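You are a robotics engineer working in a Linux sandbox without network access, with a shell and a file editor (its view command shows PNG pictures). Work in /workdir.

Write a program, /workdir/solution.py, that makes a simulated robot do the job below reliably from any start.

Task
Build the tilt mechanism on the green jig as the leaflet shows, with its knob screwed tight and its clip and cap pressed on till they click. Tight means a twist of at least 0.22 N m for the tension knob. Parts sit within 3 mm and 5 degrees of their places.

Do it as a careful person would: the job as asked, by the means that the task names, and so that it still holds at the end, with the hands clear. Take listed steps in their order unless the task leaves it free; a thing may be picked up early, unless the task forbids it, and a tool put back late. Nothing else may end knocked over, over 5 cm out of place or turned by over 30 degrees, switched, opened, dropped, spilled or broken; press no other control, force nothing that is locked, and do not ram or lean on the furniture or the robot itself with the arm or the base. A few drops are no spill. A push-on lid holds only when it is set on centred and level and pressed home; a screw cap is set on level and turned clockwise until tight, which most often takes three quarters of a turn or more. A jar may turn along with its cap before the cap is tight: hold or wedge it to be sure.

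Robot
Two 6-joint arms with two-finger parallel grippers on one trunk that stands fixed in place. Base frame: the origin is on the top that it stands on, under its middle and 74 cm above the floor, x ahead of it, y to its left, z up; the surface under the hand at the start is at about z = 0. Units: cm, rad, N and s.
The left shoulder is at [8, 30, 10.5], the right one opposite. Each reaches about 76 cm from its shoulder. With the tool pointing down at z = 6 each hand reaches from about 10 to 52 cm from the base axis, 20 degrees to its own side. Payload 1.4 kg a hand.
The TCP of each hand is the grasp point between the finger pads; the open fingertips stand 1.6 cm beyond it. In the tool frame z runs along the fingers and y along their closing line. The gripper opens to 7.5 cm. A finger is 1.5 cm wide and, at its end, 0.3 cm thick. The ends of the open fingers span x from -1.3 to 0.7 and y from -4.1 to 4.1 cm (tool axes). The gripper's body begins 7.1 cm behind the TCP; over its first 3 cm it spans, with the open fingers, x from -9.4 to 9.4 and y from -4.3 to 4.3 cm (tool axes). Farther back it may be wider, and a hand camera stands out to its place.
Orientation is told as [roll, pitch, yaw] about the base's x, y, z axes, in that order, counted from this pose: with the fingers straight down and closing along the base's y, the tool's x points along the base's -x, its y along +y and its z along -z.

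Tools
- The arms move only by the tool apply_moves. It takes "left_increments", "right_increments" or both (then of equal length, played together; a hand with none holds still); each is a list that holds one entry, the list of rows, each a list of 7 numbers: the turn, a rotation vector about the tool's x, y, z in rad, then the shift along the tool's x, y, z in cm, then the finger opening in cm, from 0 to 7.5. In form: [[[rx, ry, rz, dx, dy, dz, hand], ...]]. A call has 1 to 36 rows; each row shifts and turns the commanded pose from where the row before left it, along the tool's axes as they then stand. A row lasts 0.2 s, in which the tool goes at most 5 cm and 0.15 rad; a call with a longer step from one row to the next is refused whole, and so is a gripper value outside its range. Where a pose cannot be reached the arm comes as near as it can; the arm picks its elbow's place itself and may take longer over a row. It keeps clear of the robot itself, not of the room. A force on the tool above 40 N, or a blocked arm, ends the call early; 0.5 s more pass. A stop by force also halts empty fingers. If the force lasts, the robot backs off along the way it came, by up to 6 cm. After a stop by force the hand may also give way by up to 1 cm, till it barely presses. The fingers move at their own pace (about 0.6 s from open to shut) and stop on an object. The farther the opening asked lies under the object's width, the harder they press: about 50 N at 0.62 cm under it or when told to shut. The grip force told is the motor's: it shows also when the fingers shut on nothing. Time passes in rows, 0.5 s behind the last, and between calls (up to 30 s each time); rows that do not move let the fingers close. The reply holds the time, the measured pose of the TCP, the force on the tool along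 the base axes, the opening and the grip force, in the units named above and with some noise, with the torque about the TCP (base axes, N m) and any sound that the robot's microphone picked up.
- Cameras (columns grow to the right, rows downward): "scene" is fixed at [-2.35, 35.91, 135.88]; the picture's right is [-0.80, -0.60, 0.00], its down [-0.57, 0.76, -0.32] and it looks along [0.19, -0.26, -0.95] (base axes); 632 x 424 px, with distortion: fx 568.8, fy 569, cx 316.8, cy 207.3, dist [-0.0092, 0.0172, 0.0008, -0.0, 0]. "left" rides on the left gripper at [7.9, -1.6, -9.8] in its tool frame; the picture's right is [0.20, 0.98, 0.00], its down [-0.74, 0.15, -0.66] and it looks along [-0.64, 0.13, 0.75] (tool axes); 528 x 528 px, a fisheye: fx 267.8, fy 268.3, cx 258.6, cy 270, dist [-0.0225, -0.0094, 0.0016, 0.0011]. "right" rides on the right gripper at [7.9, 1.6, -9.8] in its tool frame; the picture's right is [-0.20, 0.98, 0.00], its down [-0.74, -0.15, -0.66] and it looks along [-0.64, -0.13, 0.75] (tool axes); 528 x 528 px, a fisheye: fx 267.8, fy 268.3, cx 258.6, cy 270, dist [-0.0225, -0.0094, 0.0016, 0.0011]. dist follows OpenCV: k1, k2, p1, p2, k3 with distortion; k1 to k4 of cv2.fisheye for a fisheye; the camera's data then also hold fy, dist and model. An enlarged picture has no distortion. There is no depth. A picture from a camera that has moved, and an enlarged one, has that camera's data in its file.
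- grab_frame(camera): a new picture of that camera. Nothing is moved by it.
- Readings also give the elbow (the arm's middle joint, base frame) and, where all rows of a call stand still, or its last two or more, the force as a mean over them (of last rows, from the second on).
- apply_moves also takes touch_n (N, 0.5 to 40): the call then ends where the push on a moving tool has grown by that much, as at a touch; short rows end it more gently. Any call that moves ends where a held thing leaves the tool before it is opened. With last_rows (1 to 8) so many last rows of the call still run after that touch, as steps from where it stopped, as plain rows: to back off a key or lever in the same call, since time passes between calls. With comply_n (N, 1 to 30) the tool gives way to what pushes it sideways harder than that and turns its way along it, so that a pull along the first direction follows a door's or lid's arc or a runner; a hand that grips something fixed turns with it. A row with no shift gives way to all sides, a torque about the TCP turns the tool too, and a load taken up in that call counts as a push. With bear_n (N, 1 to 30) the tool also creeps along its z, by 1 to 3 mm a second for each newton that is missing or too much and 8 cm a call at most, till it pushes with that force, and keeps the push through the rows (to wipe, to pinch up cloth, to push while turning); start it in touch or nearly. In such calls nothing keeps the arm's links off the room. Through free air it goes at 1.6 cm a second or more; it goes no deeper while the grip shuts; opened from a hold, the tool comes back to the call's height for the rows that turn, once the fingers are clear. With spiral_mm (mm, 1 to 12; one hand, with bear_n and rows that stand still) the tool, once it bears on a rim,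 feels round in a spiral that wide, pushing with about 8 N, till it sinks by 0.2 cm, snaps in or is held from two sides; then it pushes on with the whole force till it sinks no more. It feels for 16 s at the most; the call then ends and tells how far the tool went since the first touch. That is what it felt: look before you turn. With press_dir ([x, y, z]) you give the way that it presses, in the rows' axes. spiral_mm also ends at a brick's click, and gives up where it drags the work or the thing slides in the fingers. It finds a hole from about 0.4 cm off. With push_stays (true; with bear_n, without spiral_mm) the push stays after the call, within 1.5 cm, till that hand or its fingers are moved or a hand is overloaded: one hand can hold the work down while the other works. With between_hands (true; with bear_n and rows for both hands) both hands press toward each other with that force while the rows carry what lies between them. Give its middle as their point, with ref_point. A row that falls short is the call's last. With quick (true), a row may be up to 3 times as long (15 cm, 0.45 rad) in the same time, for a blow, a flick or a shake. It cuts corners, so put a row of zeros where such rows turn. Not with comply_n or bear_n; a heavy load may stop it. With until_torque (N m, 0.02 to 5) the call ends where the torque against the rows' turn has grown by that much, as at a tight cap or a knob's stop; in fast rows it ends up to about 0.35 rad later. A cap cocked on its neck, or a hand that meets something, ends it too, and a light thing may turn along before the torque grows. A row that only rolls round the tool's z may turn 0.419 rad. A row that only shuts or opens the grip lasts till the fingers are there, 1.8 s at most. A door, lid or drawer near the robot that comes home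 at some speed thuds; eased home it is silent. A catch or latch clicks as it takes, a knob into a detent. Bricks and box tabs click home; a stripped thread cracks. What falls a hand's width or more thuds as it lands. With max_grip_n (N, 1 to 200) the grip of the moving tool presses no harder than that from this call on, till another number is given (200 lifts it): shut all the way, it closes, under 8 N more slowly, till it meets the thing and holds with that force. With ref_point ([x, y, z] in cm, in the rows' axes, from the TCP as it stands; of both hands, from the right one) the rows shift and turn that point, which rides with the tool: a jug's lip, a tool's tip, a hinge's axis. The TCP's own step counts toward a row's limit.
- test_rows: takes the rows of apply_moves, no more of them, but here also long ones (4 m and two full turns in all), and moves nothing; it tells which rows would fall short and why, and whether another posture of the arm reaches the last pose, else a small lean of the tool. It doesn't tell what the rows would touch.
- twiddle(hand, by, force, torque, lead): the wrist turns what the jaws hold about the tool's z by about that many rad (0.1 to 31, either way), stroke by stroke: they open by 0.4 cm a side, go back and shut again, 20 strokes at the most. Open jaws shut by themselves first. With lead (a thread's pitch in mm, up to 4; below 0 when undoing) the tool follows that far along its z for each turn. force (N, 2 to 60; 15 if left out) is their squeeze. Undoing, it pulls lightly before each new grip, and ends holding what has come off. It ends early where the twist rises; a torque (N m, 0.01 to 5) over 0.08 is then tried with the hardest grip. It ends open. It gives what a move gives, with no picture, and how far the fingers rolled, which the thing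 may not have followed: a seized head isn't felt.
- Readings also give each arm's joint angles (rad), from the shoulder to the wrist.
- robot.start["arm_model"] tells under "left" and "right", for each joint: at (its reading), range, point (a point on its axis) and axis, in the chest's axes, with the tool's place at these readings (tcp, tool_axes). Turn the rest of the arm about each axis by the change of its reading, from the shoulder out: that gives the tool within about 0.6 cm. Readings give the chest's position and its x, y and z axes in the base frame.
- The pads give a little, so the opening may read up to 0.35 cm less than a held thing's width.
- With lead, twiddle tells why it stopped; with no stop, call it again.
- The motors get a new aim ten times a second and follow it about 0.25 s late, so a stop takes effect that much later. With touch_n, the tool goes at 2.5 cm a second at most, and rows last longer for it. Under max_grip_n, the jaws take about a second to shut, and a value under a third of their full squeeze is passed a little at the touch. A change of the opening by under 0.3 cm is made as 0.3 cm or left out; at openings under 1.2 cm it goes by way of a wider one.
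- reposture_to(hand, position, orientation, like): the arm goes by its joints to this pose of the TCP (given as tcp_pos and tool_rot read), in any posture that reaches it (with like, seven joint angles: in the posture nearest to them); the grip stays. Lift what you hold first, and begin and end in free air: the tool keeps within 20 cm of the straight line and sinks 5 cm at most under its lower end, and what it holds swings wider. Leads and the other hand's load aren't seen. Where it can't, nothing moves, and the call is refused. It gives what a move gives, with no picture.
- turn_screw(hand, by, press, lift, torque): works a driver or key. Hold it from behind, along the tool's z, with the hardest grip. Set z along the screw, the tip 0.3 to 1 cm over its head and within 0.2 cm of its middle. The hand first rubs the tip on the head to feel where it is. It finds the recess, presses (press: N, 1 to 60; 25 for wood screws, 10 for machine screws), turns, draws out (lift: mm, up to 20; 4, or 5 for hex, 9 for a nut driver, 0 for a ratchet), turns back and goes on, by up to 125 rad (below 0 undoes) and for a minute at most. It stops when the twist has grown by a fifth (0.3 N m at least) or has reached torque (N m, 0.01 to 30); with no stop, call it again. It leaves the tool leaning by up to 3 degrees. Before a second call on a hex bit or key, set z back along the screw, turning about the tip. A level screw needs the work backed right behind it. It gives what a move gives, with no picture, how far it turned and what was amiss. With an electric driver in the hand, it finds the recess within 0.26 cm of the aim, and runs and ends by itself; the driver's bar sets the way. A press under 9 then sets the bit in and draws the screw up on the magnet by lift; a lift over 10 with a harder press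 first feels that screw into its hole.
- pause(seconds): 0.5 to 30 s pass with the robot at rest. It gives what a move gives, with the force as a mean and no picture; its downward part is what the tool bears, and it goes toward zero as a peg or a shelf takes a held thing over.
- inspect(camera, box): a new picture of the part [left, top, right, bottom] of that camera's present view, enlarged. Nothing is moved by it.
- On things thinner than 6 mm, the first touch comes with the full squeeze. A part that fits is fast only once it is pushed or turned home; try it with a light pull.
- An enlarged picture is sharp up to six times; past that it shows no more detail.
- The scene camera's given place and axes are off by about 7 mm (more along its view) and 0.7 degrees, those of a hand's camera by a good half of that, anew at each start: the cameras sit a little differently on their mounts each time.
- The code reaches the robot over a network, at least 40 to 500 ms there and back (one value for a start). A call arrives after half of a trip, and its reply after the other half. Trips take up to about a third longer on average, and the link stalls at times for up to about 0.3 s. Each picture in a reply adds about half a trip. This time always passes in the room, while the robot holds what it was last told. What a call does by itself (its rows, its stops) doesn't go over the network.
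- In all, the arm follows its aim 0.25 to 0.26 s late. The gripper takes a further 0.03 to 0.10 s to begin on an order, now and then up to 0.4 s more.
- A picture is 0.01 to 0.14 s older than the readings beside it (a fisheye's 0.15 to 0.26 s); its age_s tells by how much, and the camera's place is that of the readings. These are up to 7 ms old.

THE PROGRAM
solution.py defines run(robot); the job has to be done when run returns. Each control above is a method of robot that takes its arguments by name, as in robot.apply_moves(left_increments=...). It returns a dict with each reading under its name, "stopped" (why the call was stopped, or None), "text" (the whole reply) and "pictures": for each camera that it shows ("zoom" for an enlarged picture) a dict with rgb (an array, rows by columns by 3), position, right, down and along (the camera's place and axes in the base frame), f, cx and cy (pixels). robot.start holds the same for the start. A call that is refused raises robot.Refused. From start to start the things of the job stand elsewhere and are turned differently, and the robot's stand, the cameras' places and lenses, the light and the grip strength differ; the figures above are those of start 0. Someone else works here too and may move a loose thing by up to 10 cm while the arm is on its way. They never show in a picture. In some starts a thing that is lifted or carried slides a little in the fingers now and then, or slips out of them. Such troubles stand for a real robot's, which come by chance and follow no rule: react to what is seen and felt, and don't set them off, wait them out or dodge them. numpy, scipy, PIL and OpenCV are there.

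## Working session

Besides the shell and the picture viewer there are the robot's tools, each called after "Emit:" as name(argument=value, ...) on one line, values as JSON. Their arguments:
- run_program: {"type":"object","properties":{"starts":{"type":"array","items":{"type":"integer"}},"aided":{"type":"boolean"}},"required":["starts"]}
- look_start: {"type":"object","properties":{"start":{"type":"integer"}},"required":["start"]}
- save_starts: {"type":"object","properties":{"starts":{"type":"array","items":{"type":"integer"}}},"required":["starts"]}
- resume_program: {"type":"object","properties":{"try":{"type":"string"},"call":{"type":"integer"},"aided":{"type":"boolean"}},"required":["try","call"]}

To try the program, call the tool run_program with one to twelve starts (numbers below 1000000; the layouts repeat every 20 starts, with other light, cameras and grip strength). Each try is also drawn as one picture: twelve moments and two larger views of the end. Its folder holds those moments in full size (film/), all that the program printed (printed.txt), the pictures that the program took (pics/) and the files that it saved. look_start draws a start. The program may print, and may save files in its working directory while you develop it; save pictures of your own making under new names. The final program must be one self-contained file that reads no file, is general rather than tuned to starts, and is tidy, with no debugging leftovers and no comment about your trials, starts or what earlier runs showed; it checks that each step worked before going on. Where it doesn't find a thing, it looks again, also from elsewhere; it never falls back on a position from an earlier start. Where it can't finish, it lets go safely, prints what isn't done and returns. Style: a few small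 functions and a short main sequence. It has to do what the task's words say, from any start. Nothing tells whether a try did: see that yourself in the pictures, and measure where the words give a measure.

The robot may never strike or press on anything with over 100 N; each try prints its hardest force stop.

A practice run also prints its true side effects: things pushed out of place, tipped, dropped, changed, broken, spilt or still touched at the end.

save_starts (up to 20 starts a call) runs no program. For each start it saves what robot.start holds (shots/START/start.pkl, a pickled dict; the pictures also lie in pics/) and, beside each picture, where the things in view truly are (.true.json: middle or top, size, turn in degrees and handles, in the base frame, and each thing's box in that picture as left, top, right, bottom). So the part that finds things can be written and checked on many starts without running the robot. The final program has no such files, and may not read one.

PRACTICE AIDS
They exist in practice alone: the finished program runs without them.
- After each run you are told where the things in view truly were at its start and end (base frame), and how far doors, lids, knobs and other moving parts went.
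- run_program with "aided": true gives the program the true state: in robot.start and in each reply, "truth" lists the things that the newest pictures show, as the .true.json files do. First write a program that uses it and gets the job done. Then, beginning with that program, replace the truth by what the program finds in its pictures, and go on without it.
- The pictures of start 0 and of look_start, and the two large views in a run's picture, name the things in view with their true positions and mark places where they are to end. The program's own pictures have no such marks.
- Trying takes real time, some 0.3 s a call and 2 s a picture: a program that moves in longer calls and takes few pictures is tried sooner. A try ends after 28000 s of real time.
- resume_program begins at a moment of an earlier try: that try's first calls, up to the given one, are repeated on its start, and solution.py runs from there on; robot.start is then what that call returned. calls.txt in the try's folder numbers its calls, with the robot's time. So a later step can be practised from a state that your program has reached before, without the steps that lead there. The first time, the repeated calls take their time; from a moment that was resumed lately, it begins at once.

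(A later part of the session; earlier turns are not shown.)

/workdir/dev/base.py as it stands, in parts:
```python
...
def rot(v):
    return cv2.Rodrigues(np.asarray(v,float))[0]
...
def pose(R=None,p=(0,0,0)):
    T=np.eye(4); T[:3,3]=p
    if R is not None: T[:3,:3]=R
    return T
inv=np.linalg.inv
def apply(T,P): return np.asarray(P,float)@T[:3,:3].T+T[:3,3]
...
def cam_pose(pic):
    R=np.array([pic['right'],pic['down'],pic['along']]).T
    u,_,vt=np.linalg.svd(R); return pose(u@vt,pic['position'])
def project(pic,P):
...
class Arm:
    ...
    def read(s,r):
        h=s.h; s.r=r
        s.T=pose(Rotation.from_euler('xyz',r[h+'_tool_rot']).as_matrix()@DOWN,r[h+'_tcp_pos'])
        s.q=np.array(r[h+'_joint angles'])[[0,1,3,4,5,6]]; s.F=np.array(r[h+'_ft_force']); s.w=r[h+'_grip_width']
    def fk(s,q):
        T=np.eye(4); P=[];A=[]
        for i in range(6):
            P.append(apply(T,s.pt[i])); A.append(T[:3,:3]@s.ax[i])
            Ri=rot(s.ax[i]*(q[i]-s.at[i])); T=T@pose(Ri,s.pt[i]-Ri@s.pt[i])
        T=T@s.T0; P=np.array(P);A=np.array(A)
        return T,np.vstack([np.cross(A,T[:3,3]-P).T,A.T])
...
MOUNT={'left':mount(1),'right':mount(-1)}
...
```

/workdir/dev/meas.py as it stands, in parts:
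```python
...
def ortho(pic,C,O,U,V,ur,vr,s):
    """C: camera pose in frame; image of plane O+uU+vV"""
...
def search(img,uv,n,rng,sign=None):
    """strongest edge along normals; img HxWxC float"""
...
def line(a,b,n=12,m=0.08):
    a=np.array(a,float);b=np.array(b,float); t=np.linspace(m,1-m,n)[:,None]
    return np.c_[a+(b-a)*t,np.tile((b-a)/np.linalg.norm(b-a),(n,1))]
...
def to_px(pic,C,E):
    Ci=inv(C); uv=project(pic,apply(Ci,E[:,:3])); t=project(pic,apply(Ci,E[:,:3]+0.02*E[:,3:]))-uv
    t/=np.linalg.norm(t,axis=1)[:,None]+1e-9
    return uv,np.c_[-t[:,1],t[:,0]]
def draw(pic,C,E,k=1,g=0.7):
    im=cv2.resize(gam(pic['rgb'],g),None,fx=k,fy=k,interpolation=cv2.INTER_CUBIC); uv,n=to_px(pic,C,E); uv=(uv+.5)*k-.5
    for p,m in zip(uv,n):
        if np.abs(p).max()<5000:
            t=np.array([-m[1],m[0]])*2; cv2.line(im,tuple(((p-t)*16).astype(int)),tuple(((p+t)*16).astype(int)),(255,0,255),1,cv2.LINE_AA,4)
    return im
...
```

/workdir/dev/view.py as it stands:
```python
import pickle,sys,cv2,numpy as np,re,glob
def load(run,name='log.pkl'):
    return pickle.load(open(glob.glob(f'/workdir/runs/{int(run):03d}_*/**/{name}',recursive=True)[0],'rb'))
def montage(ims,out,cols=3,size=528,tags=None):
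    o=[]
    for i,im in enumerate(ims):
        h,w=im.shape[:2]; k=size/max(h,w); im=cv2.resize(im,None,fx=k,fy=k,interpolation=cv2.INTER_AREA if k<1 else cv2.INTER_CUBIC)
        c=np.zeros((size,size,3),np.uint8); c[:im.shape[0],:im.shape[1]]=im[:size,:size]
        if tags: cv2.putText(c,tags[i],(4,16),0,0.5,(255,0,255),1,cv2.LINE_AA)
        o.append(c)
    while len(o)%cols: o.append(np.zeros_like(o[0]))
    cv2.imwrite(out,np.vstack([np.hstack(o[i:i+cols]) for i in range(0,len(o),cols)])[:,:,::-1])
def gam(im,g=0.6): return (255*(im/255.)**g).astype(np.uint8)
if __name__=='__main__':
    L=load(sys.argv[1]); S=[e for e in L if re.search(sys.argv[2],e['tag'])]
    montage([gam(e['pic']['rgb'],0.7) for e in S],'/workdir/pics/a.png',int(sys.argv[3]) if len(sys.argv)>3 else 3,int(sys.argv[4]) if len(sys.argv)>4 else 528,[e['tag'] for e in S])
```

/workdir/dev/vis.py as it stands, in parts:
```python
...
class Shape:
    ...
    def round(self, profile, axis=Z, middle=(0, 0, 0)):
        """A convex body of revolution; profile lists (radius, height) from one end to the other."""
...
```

View /workdir/pics/a.png

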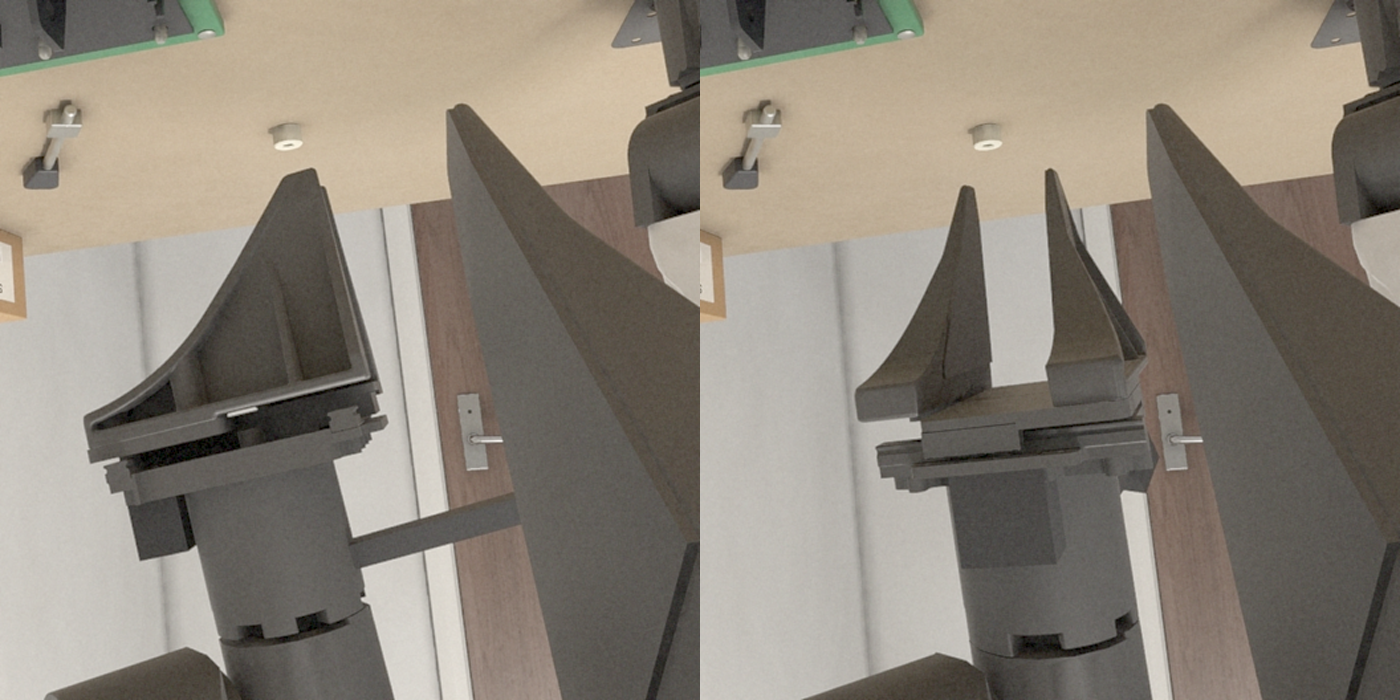

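```bash
cd /workdir/dev; cat > m5.py <<'E'
for f in 'geo vis tmpjig dbg'.split(): exec(open(f+'.py').read())
import base
class Rb: pass
cal=pickle.load(open('cal7.pkl','rb'))
for (s,h),D in cal.items():
    rb=Rb(); rb.start=pickle.load(open(f'/workdir/shots/{s}/start.pkl','rb')); A=base.Arm(rb,h)
    D=[d for d in D if d['share']>0.5]
    Rr=[d for d in D if '_r' in d['tag'] or d['tag'].endswith('s0')]
    def pred(x,d,mode):
        T,J=A.fk(d['q']); dq=x[:6].copy()
        if mode>0: dq[1:4]+=x[12:15]*(J[2,1:4]/30)+0
        if mode>0: dq[4:6]+=x[15:17]*(J[2,4:6]/10)
        T2=A.fk(d['q']+dq)[0]
        C=T2@inv(T)@d['C']@pose(x[9:12],rot(x[6:9]))
        if mode>1: C=pose(x[20:23],rot(x[17:20]))@C
        return C
    def res(x,mode,DD):
        r=[]
        for d in DD:
            C=pred(x,d,mode); P=pose([0,0,12.7]); g=gap(C@P,d['Ct']@P); r.append(g*[300,300,300,12,12,12])
        return np.r_[np.ravel(r),x/np.r_[[.04]*6,[.007]*3,[.4]*3,[.02]*5,[.01]*3,[.5]*3]]
    for mode in(0,1,2):
        r=least_squares(res,np.zeros(23),args=(mode,Rr)); e=r.fun[:-23].reshape(-1,6)/[300,300,300,12,12,12]*[57.3,57.3,57.3,1,1,1]
        x=r.x
        print(s,h,mode,len(Rr),'rms',e.std(0),'dq',np.degrees(x[:6]),'mnt',np.degrees(x[6:9]),x[9:12],'fl',np.degrees(x[12:17]) if mode else '', np.r_[np.degrees(x[17:20]),x[20:]] if mode>1 else '')
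    # small moves: residual in joint space
    if s==1:
      for d in D[-24:]:
        C=pred(x,d,2); T,J=A.fk(d['q']); P=inv(d['C'])@d['T']; g=gap(C@P,d['Ct']@P)
        print('  ',d['tag'],np.degrees(np.linalg.solve(J,np.r_[g[3:],g[:3]])),(1000*(d['q']-D[-24]['q'])).round(),d['F'])
E
python3 m5.py
```

```text
1 right 0 17 rms [0.24 0.25 0.15 0.06 0.1  0.1 ] dq [ 1.23 -0.38  0.66 -1.25  2.1   1.29] mnt [-0.64 -0.01 -0.03] [ 0.22  0.11 -0.47] fl  
1 right 1 17 rms [0.24 0.17 0.13 0.06 0.1  0.1 ] dq [ 1.27 -1.32  0.95 -1.2   2.16  1.35] mnt [-0.62  0.04  0.01] [ 0.2   0.05 -0.4 ] fl [-0.64  0.45 -0.72 -0.38 -0.86] 
1 right 2 17 rms [0.19 0.15 0.13 0.05 0.1  0.07] dq [ 0.58  0.27  0.55 -1.75  1.67  0.61] mnt [-0.39  0.25  0.22] [ 0.06  0.02 -0.19] fl [-0.07  0.11 -0.66 -0.48 -0.52] [-0.05 -0.53 -0.33 -0.57  0.2   0.35]
   right_s1 [ 0.04  0.25 -0.18  0.02 -0.01 -0.04] [0. 0. 0. 0. 0. 0.] [4.2 3.8 3.4]
   right_s2 [ 0.04  0.15  0.   -0.07  0.01 -0.05] [ -6. -16.  26. -11.   0.  -5.] [3.6 5.4 3.6]
   right_s3 [-0.21 -0.01  0.16 -0.19 -0.12 -0.09] [  0. -11.   9. -11.   0.  -3.] [-4.1 -3.9 -3.9]
   right_s4 [-0.36  0.16 -0.15 -0.01 -0.19 -0.17] [  3.   8. -19.   0.   0.  -3.] [-3.9 -3.7 -3.5]
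   right_s5 [-0.26 -0.23  0.58 -0.44 -0.07 -0.1 ] [  7.  28. -58.  17.   0.   0.] [-4.1 -5.2 -3.8]
   right_s6 [-0.16  0.24 -0.16  0.01 -0.07 -0.11] [  5.  19. -33.  14.   0.  -1.] [4.7 4.9 3.4]
   right_s7 [-0.17  0.15  0.07 -0.15  0.03 -0.01] [10.  7. -9.  3.  0.  4.] [4.2 4.1 2.7]
   right_s8 [-0.27  0.3  -0.29  0.13 -0.1  -0.13] [15. -6. 12. -7.  0.  9.] [3.7 3.7 3.9]
   right_s9 [-0.1   0.05  0.02 -0.09 -0.09 -0.08] [12. -2. -2. -6.  0.  7.] [-4.  -3.7 -2.1]
   right_s10 [-0.05  0.16 -0.15 -0.01 -0.18 -0.13] [  7.  10. -23.   1.   0.   7.] [-2.1 -0.2  0.7]
   right_s11 [ 0.08 -0.15  0.41 -0.32 -0.02  0.01] [  1.  22. -44.  10.   0.   4.] [-5.2 -3.9 -3.2]
   right_s12 [-0.22  0.35 -0.36  0.11 -0.06 -0.07] [  5.  19. -32.  10.   0.   4.] [4.5 3.9 1.7]
   right_s13 [-0.26  0.36 -0.43  0.19 -0.16 -0.1 ] [ 5. 10. -4. -7.  0.  4.] [4.3 4.6 3. ]
   right_s14 [-0.06  0.19 -0.01 -0.11  0.03 -0.  ] [  5.   7.  12. -20.   0.   4.] [3.9 3.7 2.6]
   right_s15 [-0.08  0.2  -0.23  0.06 -0.07 -0.04] [  3.  10.  -9. -11.   0.   4.] [-3.1 -3.9 -3.6]
   right_s16 [-0.19  0.13 -0.08 -0.06 -0.13 -0.09] [  5.  10. -26.   3.   0.   4.] [-2.6 -2.3 -2.4]
   right_s17 [-0.18  0.06  0.03 -0.13 -0.17 -0.09] [  3.  12. -37.  15.   0.   4.] [-4.4 -3.7 -2.7]
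   right_s18 [-0.19  0.23 -0.29  0.11 -0.15 -0.11] [  5.  12. -28.  12.   0.   4.] [1.8 1.6 1.8]
   right_s19 [-0.17  0.19 -0.17  0.01 -0.17 -0.15] [  3.  22. -47.  19.   2.  25.] [1.  0.7 1.9]
   right_s20 [ 0.08  0.31 -0.3   0.1  -0.02 -0.07] [  0.  19. -35.  14.  -1.  49.] [4.6 6.1 3.9]
   right_s21 [-0.28  0.63 -0.95  0.51 -0.23 -0.13] [  3.  21. -37.  14.   0.  37.] [2.6 3.3 3.1]
   right_s22 [-0.26  0.23 -0.16  0.02 -0.09 -0.09] [  5.  14. -23.   8.   0.   7.] [3.4 3.4 3.3]
   right_s23 [-0.14  0.02  0.17 -0.16  0.05  0.07] [  7.  14. -21.   8.   2. -17.] [1.4 1.6 0.9]
   right_s24 [-0.05  0.05  0.1  -0.17  0.07  0.01] [  5.  10. -21.   5.   2.  -5.] [-0.9 -2.4 -1.7]
1 left 0 17 rms [0.31 0.3  0.19 0.12 0.1  0.16] dq [ 1.15 -0.1   1.02 -0.26  3.05 -0.74] mnt [-0.41  0.21  0.31] [-0.28 -0.22  0.26] fl  
1 left 1 17 rms [0.3  0.28 0.17 0.11 0.09 0.16] dq [ 1.16 -0.21 -0.14  0.19  3.04 -0.72] mnt [-0.48  0.21  0.32] [-0.27 -0.36  0.35] fl [-0.17 -0.73  0.17 -0.53 -0.34] 
1 left 2 17 rms [0.26 0.27 0.15 0.08 0.1  0.14] dq [ 0.49 -2.1   2.11  0.39  2.51 -0.74] mnt [-0.39  0.09  0.18] [-0.21 -0.34  0.16] fl [-0.9   0.66 -0.72 -0.61 -0.44] [ 0.47 -0.51 -0.43  0.55 -0.19 -0.61]
   left_s1 [ 0.07  0.14 -0.07  0.04  0.02 -0.02] [0. 0. 0. 0. 0. 0.] [ 3.  -2.3  1.8]
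   left_s2 [-0.    0.22 -0.18  0.14  0.1   0.06] [ 2. -9. 16. -3.  0.  5.] [ 3.9 -2.4  2.1]
   left_s3 [ 0.1   0.26 -0.34  0.27  0.13  0.11] [ 2. -5.  3. -3.  0.  5.] [-2.   2.3 -1.7]
   left_s4 [ 0.16  0.09 -0.1   0.04  0.05  0.  ] [ -2.   7. -14.  -2.   0.   3.] [-3.3  1.4 -3.1]
   left_s5 [ 0.1   0.09 -0.1   0.05 -0.05 -0.01] [ -3.  17. -30.   2.   0.   3.] [-3.4  1.8 -2.2]
   left_s6 [ 0.11  0.41 -0.43  0.26  0.14  0.13] [ -2.  14. -18.   2.   0.   3.] [ 3.1 -3.8  1.1]
   left_s7 [ 0.3   0.47 -0.57  0.41  0.22  0.22] [ -9.   9. -12.   2.  -1.   0.] [ 2.1 -3.   1.2]
   left_s8 [-0.07 -0.09  0.33 -0.29 -0.21 -0.23] [-17.   5.  -9.   2.  -3.  -7.] [ 2.2 -1.5  0.9]
   left_s9 [-0.42 -0.21  0.43 -0.33 -0.3  -0.31] [-10.   7. -12.   2.  -3.  -5.] [-1.8  2.1 -2.2]
   left_s10 [-0.11  0.22 -0.28  0.2   0.07  0.06] [ -3.   9. -16.   2.  -3.   0.] [-2.8  2.4 -2.2]
   left_s11 [-0.29 -0.04  0.06 -0.05 -0.17 -0.17] [  4.  12. -21.   2.  -3.   5.] [-3.2  3.2 -2.4]
   left_s12 [ 0.16  0.15 -0.14  0.1   0.02  0.01] [ -3.  12. -23.   2.  -3.   5.] [ 0.2 -0.3  0.8]
   left_s13 [ 0.13  0.23 -0.27  0.16 -0.01  0.03] [ -7.  12. -11.  -3.  -3.   3.] [ 1.6 -1.5  1.6]
   left_s14 [ 0.1   0.16 -0.19  0.11 -0.06 -0.02] [ -7.  14.  -4. -14.  -3.   3.] [-0.6 -1.4  1.2]
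   left_s15 [ 0.19  0.37 -0.43  0.31  0.13  0.16] [ -7.  14. -11. -10.  -3.   3.] [-0.8  0.9 -2.1]
   left_s16 [-0.17  0.16 -0.06  0.   -0.11 -0.09] [ -3.  12. -14.  -2.  -3.   3.] [ 0.   0.2 -1.8]
   left_s17 [ 0.01  0.47 -0.61  0.48  0.15  0.21] [ -2.  12. -26.   9.  -3.   3.] [ 0.2  0.  -1.1]
   left_s18 [-0.19  0.03  0.1  -0.08 -0.13 -0.18] [ -3.  10. -16.   5.  -3.   3.] [ 4.3 -3.3  1.3]
   left_s19 [-0.15 -0.12  0.27 -0.19 -0.08 -0.02] [  2.  12. -23.   7.  -3. -19.] [0.9 0.  1.4]
   left_s20 [-0.29 -0.13  0.27 -0.22 -0.19 -0.11] [  5.  12. -21.   7.  -1. -44.] [1.1 0.  1.2]
   left_s21 [-0.06 -0.08  0.28 -0.25 -0.15 -0.11] [  0.  14. -23.   5.  -3. -28.] [ 2.1 -2.   1.4]
   left_s22 [-0.22 -0.22  0.35 -0.26 -0.28 -0.24] [  0.  12. -21.   4.  -3.   0.] [-1.8  2.9 -2.4]
   left_s23 [ 0.1   0.17 -0.14  0.07 -0.07 -0.03] [ -3.  10. -18.   2.  -3.  26.] [ 2.6 -2.7  1.3]
   left_s24 [-0.22  0.08 -0.05  0.03 -0.21 -0.11] [  0.  12. -19.   4.  -1.  12.] [-1.1  1.9 -1.9]
8 right 0 17 rms [0.15 0.16 0.15 0.1  0.06 0.11] dq [ 1.3  -0.78  1.09 -2.14  1.27  0.26] mnt [-0.5  -0.24 -0.25] [ 0.16 -0.08 -0.13] fl  
8 right 1 17 rms [0.14 0.14 0.13 0.09 0.06 0.09] dq [ 1.34 -2.92  1.07 -1.97  1.3   0.31] mnt [-0.51 -0.18 -0.19] [ 0.14 -0.13 -0.05] fl [-1.38  0.08 -0.04 -0.44 -0.52] 
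8 right 2 17 rms [0.1  0.1  0.11 0.06 0.05 0.04] dq [ 0.51 -0.53 -0.12 -1.74  0.58 -0.43] mnt [-0.22  0.08  0.07] [-0.02  0.14 -0.04] fl [-0.59  0.15  0.11 -0.33 -0.32] [-0.19 -0.67 -0.36 -0.62  0.24 -0.29]
8 left 0 17 rms [0.18 0.22 0.15 0.08 0.13 0.22] dq [ 0.59 -2.4   3.25 -3.28 -0.35  2.06] mnt [-0.64  0.19  0.14] [-0.19 -0.01 -1.08] fl  
8 left 1 17 rms [0.24 0.19 0.13 0.06 0.12 0.1 ] dq [ 0.63 -4.61  5.13 -3.48 -0.31  2.09] mnt [-0.39  0.24  0.17] [-0.18 -0.02 -1.02] fl [-1.9   1.95 -1.45 -0.53 -0.76] 
8 left 2 17 rms [0.13 0.11 0.13 0.06 0.06 0.05] dq [-0.06 -1.32  0.62 -2.4  -0.86  1.18] mnt [-0.28  0.1   0.07] [-0.08 -0.   -0.81] fl [-1.02  0.15 -0.56 -0.42 -0.31] [ 0.05 -0.73  0.44 -0.67 -0.18 -0.43]
```

```bash
cd /workdir/dev; cat > m6.py <<'E'
from meas import *
L=load(7); L=pickle.load(open('/workdir/runs/007_start8/log.pkl','rb'))
e=L[-2]; C=inv(e['other'])@cam_pose(e['pic']); print(C[:3,3])
a=ortho(e['pic'],C,[0,-1.5,0],[1,0,0],[0,0,-1],(-11,5),(-3,13),40)
e=L[-1]; C=inv(e['other'])@cam_pose(e['pic']); print(C[:3,3])
b=ortho(e['pic'],C,[-1,0,0],[0,1,0],[0,0,-1],(-8,8),(-3,13),40)
L={e['tag']:e for e in load(6)}
e=L['fin7.5']; C=inv(e['T'])@cam_pose(e['pic'])
c=ortho(e['pic'],C,[0,-3.75,0],[1,0,0],[0,0,-1],(-5,3),(-3,5),80)
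montage([a,b,c,gam(e['pic']['rgb']),gam(L['fin3']['pic']['rgb']),gam(L['fin0']['pic']['rgb'])],'/workdir/pics/a.png',3,560)
print([(k,v['w']) for k,v in L.items() if 'fin' in k])
E
python3 m6.py
```

```text
[  1.55146094 -36.08700247  -7.23572537]
[-36.7851247   -5.8459842   -4.08789305]
[('fin7.5', 7.5), ('fin5', 5.0), ('fin3', 3.0), ('fin1.5', 1.5), ('fin0', 0.0)]
```

View /workdir/pics/a.png

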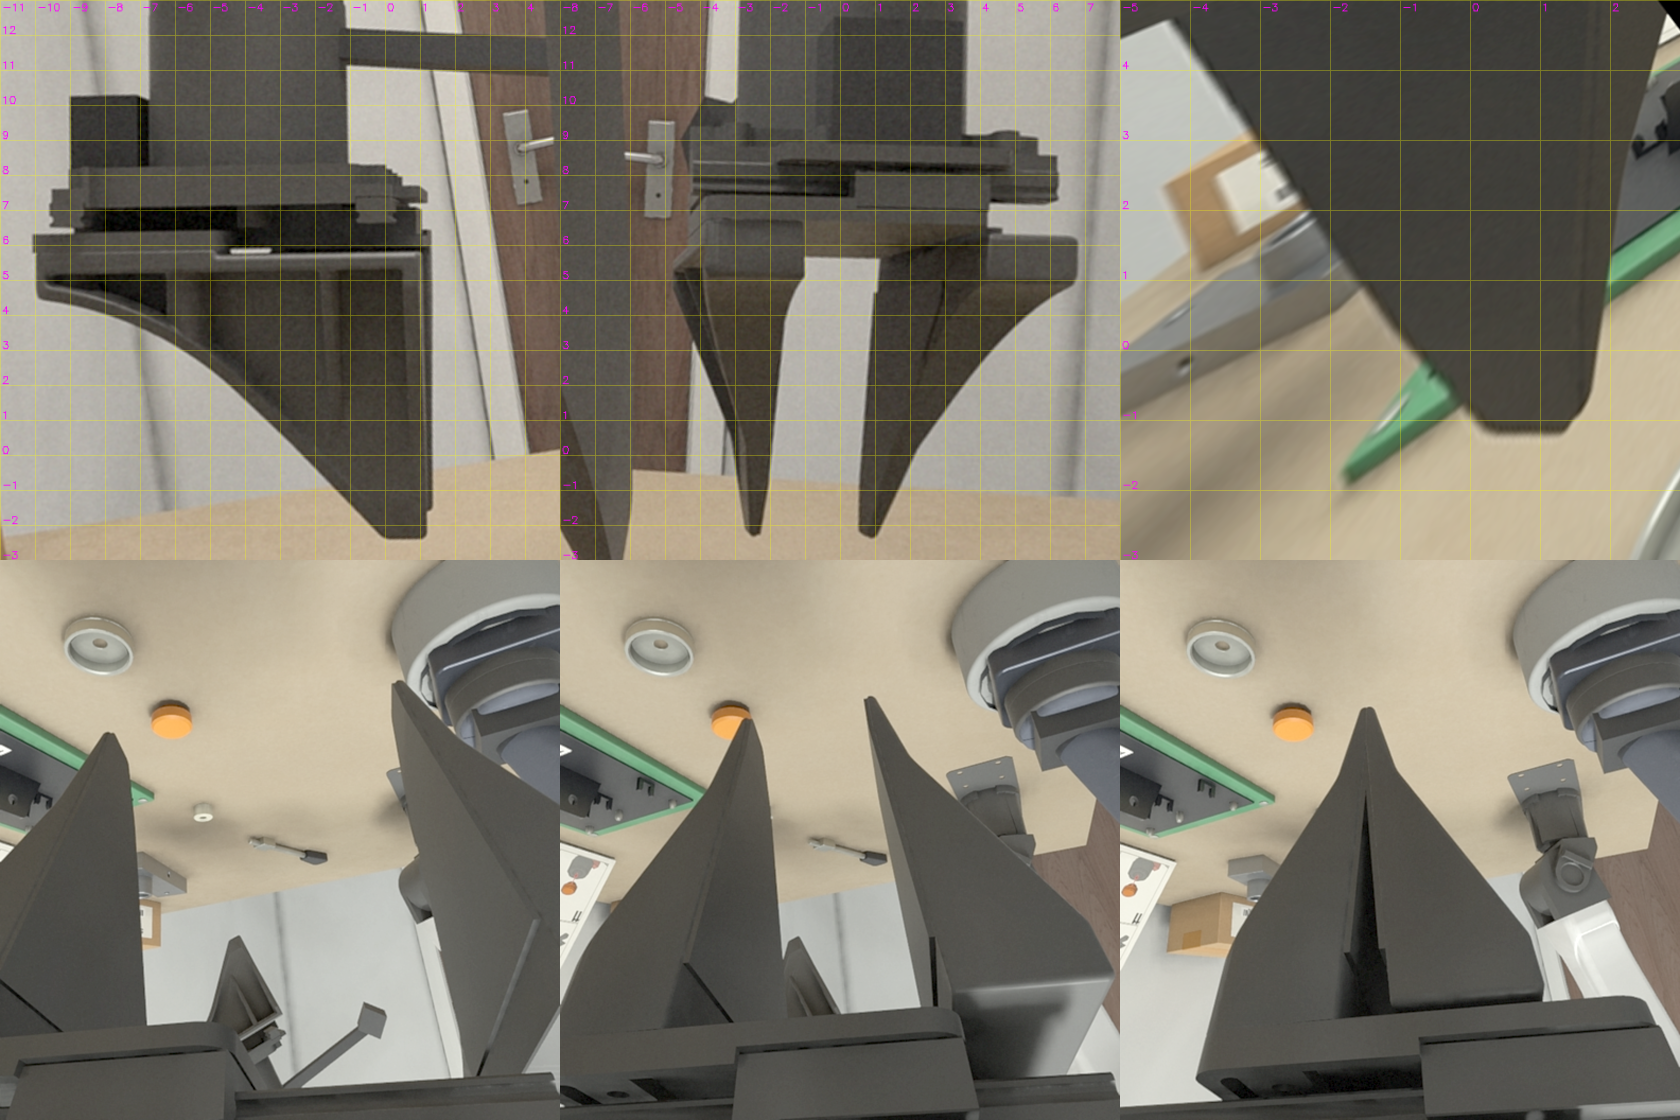

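```bash
cd /workdir/dev; cat > m7.py <<'E'
from meas import *
L={e['tag']:e for e in load(6)}
par=dict(xf=0.7,sf=0.0,xb=-0.6,sb=1.0,t0=0.3,t1=0.65,t2=2.0,z1=-0.6,g0=0.0,g1=0.1,tx=0,ty=0,tz=0,rx=0,ry=0,rz=0)
def fing(p,w):
    E=[]
    for s in(-1,1):
        y=s*w/2
        E+=[line([p['xf'],y+s*p['t0'],1.4],[p['xf'],y+s*p['t1'],p['z1']],12),line([p['xf'],y+s*p['t1'],p['z1']],[p['xf']+p['sf'],y+s*p['t2'],-3.0],12)]
        if w>2:
            E+=[line([p['xf'],y+s*p['g0'],1.3],[p['xf'],y+s*p['g0'],-0.8],12)]
        if w>4 or (w>2 and s<0):
            E+=[line([p['xb'],y+s*p['g0'],1.6],[p['xb']-p['sb']*2.5,y+s*p['g0'],-0.9],14,0.12),line([p['xb'],y+s*p['g0'],1.6],[0.4,y+s*p['g0'],1.6],5,0.15)]
        E+=[line([0.45,y,1.6],[0.45,y+s*0.28,1.6],3,.2)]
    return np.vstack(E)
ws=[7.5,5,3,1.5,0]
pics=[L[f'fin{w}']['pic'] for w in ws]
C0=inv(L['fin7.5']['T'])@cam_pose(pics[0]); C0=MOUNT['right']
print(np.round(inv(L['fin7.5']['T'])@cam_pose(pics[0]),3))
# initial translation from the two open tips
def cam(p): return pose(rot([p['rx'],p['ry'],p['rz']]),[p['tx'],p['ty'],p['tz']])@C0
tips=np.array([[110,733-560],[399,681-560]])*528/560
r=least_squares(lambda x:(project(pics[0],apply(inv(pose(None,x)@C0),[[.5,-3.9,1.6],[.5,3.9,1.6]]))-tips).ravel(),np.zeros(3)); print(r.x,r.fun)
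par.update(tx=r.x[0],ty=r.x[1],tz=r.x[2])
free=['xb','sb','t0','t1','t2','g0','tx','ty','tz','rx','ry','rz']
imgs=[cv2.GaussianBlur(p['rgb'].astype(np.float32),(0,0),.7) for p in pics]
for rng in(10,6,4,3,2):
    obs=[]
    for w,p,im in zip(ws,pics,imgs):
        uv,n=to_px(p,cam(par),fing(par,w)); d,g=search(im,uv,n,rng); obs.append((uv+n*d[:,None],n,g>8))
    def un(x): return {**par,**{k:par[k]+v for k,v in zip(free,x)}}
    def res(x):
        q=un(x); return np.concatenate([((project(p,apply(inv(cam(q)),fing(q,w)[:,:3]))-t)*n).sum(1)[ok] for w,p,(t,n,ok) in zip(ws,pics,obs)]+[x*.5,[q['rx']/.005,q['ry']/.005,q['rz']/.005]])
    r=least_squares(res,np.zeros(len(free)),loss='cauchy',f_scale=rng/4); par=un(r.x)
print({k:round(float(v),3) for k,v in par.items()},np.median(abs(r.fun)))
montage([draw(p,cam(par),fing(par,w),2)[200:800,s:s+600] for w,p,s in [(7.5,pics[0],0),(7.5,pics[0],450),(3,pics[2],200)]],'/workdir/pics/a.png',3,560)
E
python3 m7.py
```

```text
[[-2.030e-01 -7.380e-01 -6.440e-01  7.866e+00]
 [ 9.790e-01 -1.520e-01 -1.350e-01  1.640e+00]
 [ 2.000e-03 -6.580e-01  7.530e-01 -9.803e+00]
 [ 0.000e+00  0.000e+00  0.000e+00  1.000e+00]]
[-1.20190086 -0.31768708  0.9308902 ] [-0.00640383 -0.03564183  0.00588294  0.03274272]
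{'xf': 0.7, 'sf': 0.0, 'xb': -0.582, 'sb': 0.582, 't0': 0.165, 't1': 0.775, 't2': 2.906, 'z1': -0.6, 'g0': -0.001, 'g1': 0.1, 'tx': -1.155, 'ty': -0.264, 'tz': 0.652, 'rx': 0.005, 'ry': -0.194, 'rz': -0.0} 0.34925051896480486
```

View /workdir/pics/a.png

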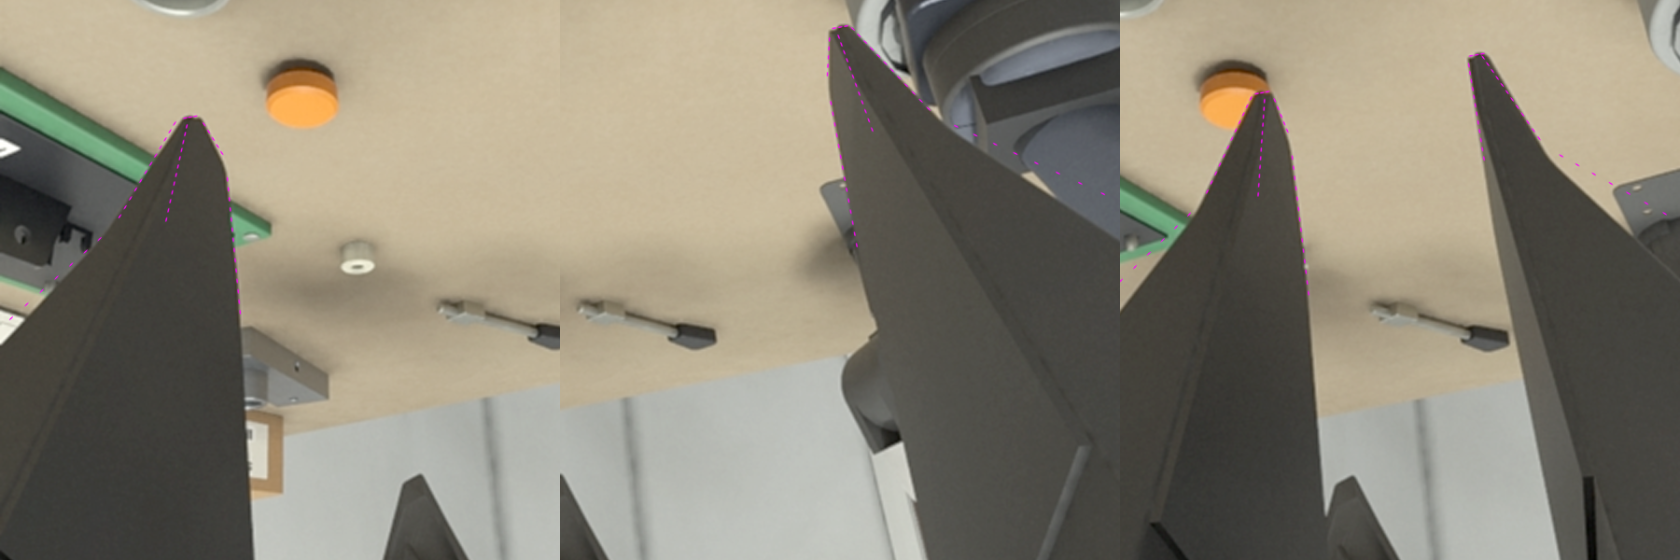

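```bash
cd /workdir/dev; sed -i "s/,'rx','ry','rz'\]$/,'z1']/; s/t2=2.0/t2=1.75/" m7.py; python3 m7.py | tail -1
```

```text
{'xf': 0.7, 'sf': 0.0, 'xb': -0.164, 'sb': 0.867, 't0': 0.241, 't1': 0.749, 't2': 1.376, 'z1': -1.498, 'g0': 0.007, 'g1': 0.1, 'tx': -1.041, 'ty': -0.26, 'tz': 0.563, 'rx': 0.0, 'ry': 0.0, 'rz': 0.0} 0.24726940580676876
```

View /workdir/pics/a.png

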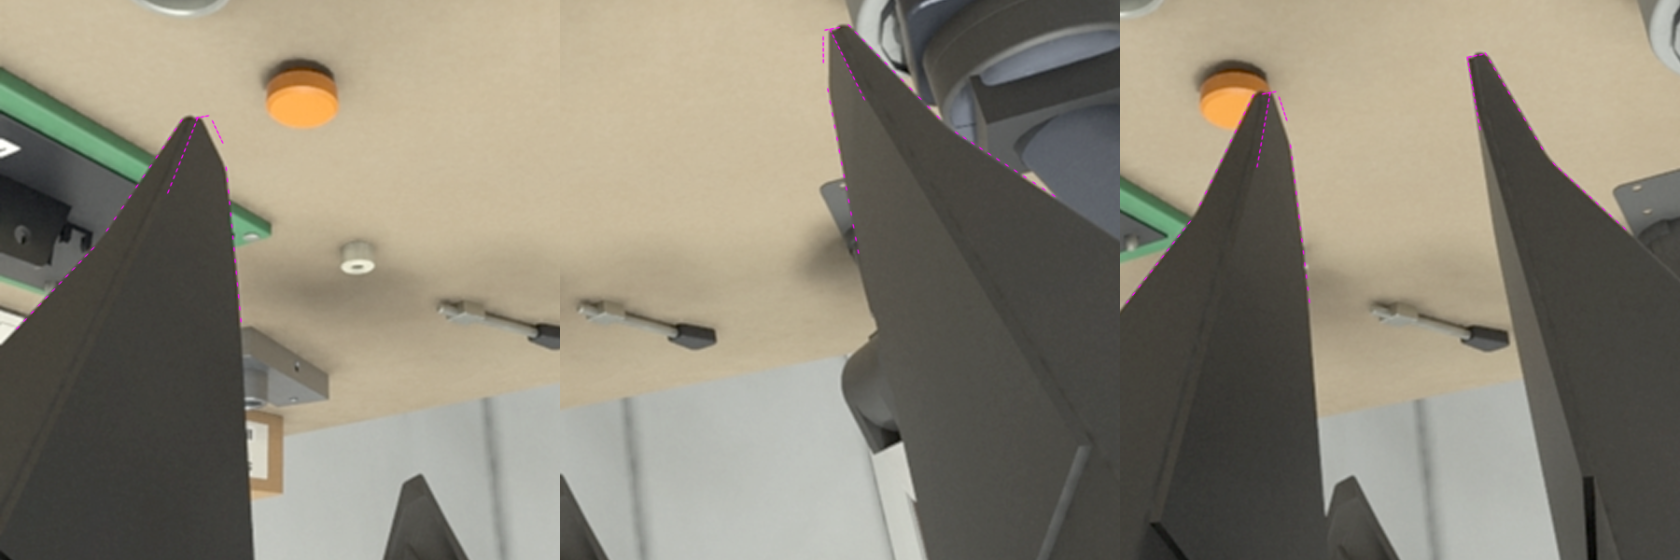

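```bash
cd /workdir/dev; python3 - <<'E'
import re
s=open('m7.py').read()
s=s.replace("par=dict(xf=0.7,sf=0.0,xb=-0.6,sb=1.0,t0=0.3,t1=0.65,t2=1.75,z1=-0.6,","par=dict(zb=1.6,zt=1.55,xf=0.7,sf=0.0,xb=-0.6,sb=0.87,t0=0.27,t1=0.72,t2=1.45,z1=-1.3,")
s=s.replace("line([p['xb'],y+s*p['g0'],1.6],[0.4,y+s*p['g0'],1.6],5,0.15)","line([p['xb'],y+s*p['g0'],1.6],[0.4,y+s*p['g0'],1.6],14,0.15)")
s=s.replace("line([0.45,y,1.6],[0.45,y+s*0.28,1.6],3,.2)","line([0.55,y,p['zt']],[0.55,y+s*0.26,p['zt']],3,.2)")
s=s.replace("free=['xb'","free=['zt','sf','xb'")
s=s.replace("par.update(tx=r.x[0],ty=r.x[1],tz=r.x[2])","""
def px(x,y,s): return [(x*600/560+s)/2-.25,(y*600/560+200)/2-.25]
pts=np.array([px(203,119,0),px(271,32,450),px(226,168,0),px(269,92,450)])
r=least_squares(lambda x:(project(pics[0],apply(inv(pose(None,x[:3])@C0),[[.5,-3.75,1.6],[.5,3.75,1.6],[x[3],-3.75,1.6],[x[3],3.75,1.6]]))-pts).ravel(),np.zeros(4)); print(r.x,r.fun)
par.update(tx=r.x[0],ty=r.x[1],tz=r.x[2],xb=r.x[3])""")
s=s.replace("for rng in(10,6,4,3,2)","for rng in(6,6,4,4,3,3,2)")
open('m7.py','w').write(s)
E
python3 m7.py | tail -3
```

```text
[-1.15224342 -0.28825684  0.92442957 -0.51450219] [-0.20362636  0.14101653 -0.58895587 -0.03647837  0.3570688   0.69071807
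  0.48982742 -0.73823709]
{'zb': 1.6, 'zt': 1.783, 'xf': 0.7, 'sf': 0.072, 'xb': -0.484, 'sb': 0.813, 't0': 0.309, 't1': 0.754, 't2': 1.449, 'z1': -1.164, 'g0': 0.009, 'g1': 0.1, 'tx': -1.027, 'ty': -0.262, 'tz': 0.875, 'rx': 0.0, 'ry': 0.0, 'rz': 0.0} 0.18731243169478365
```

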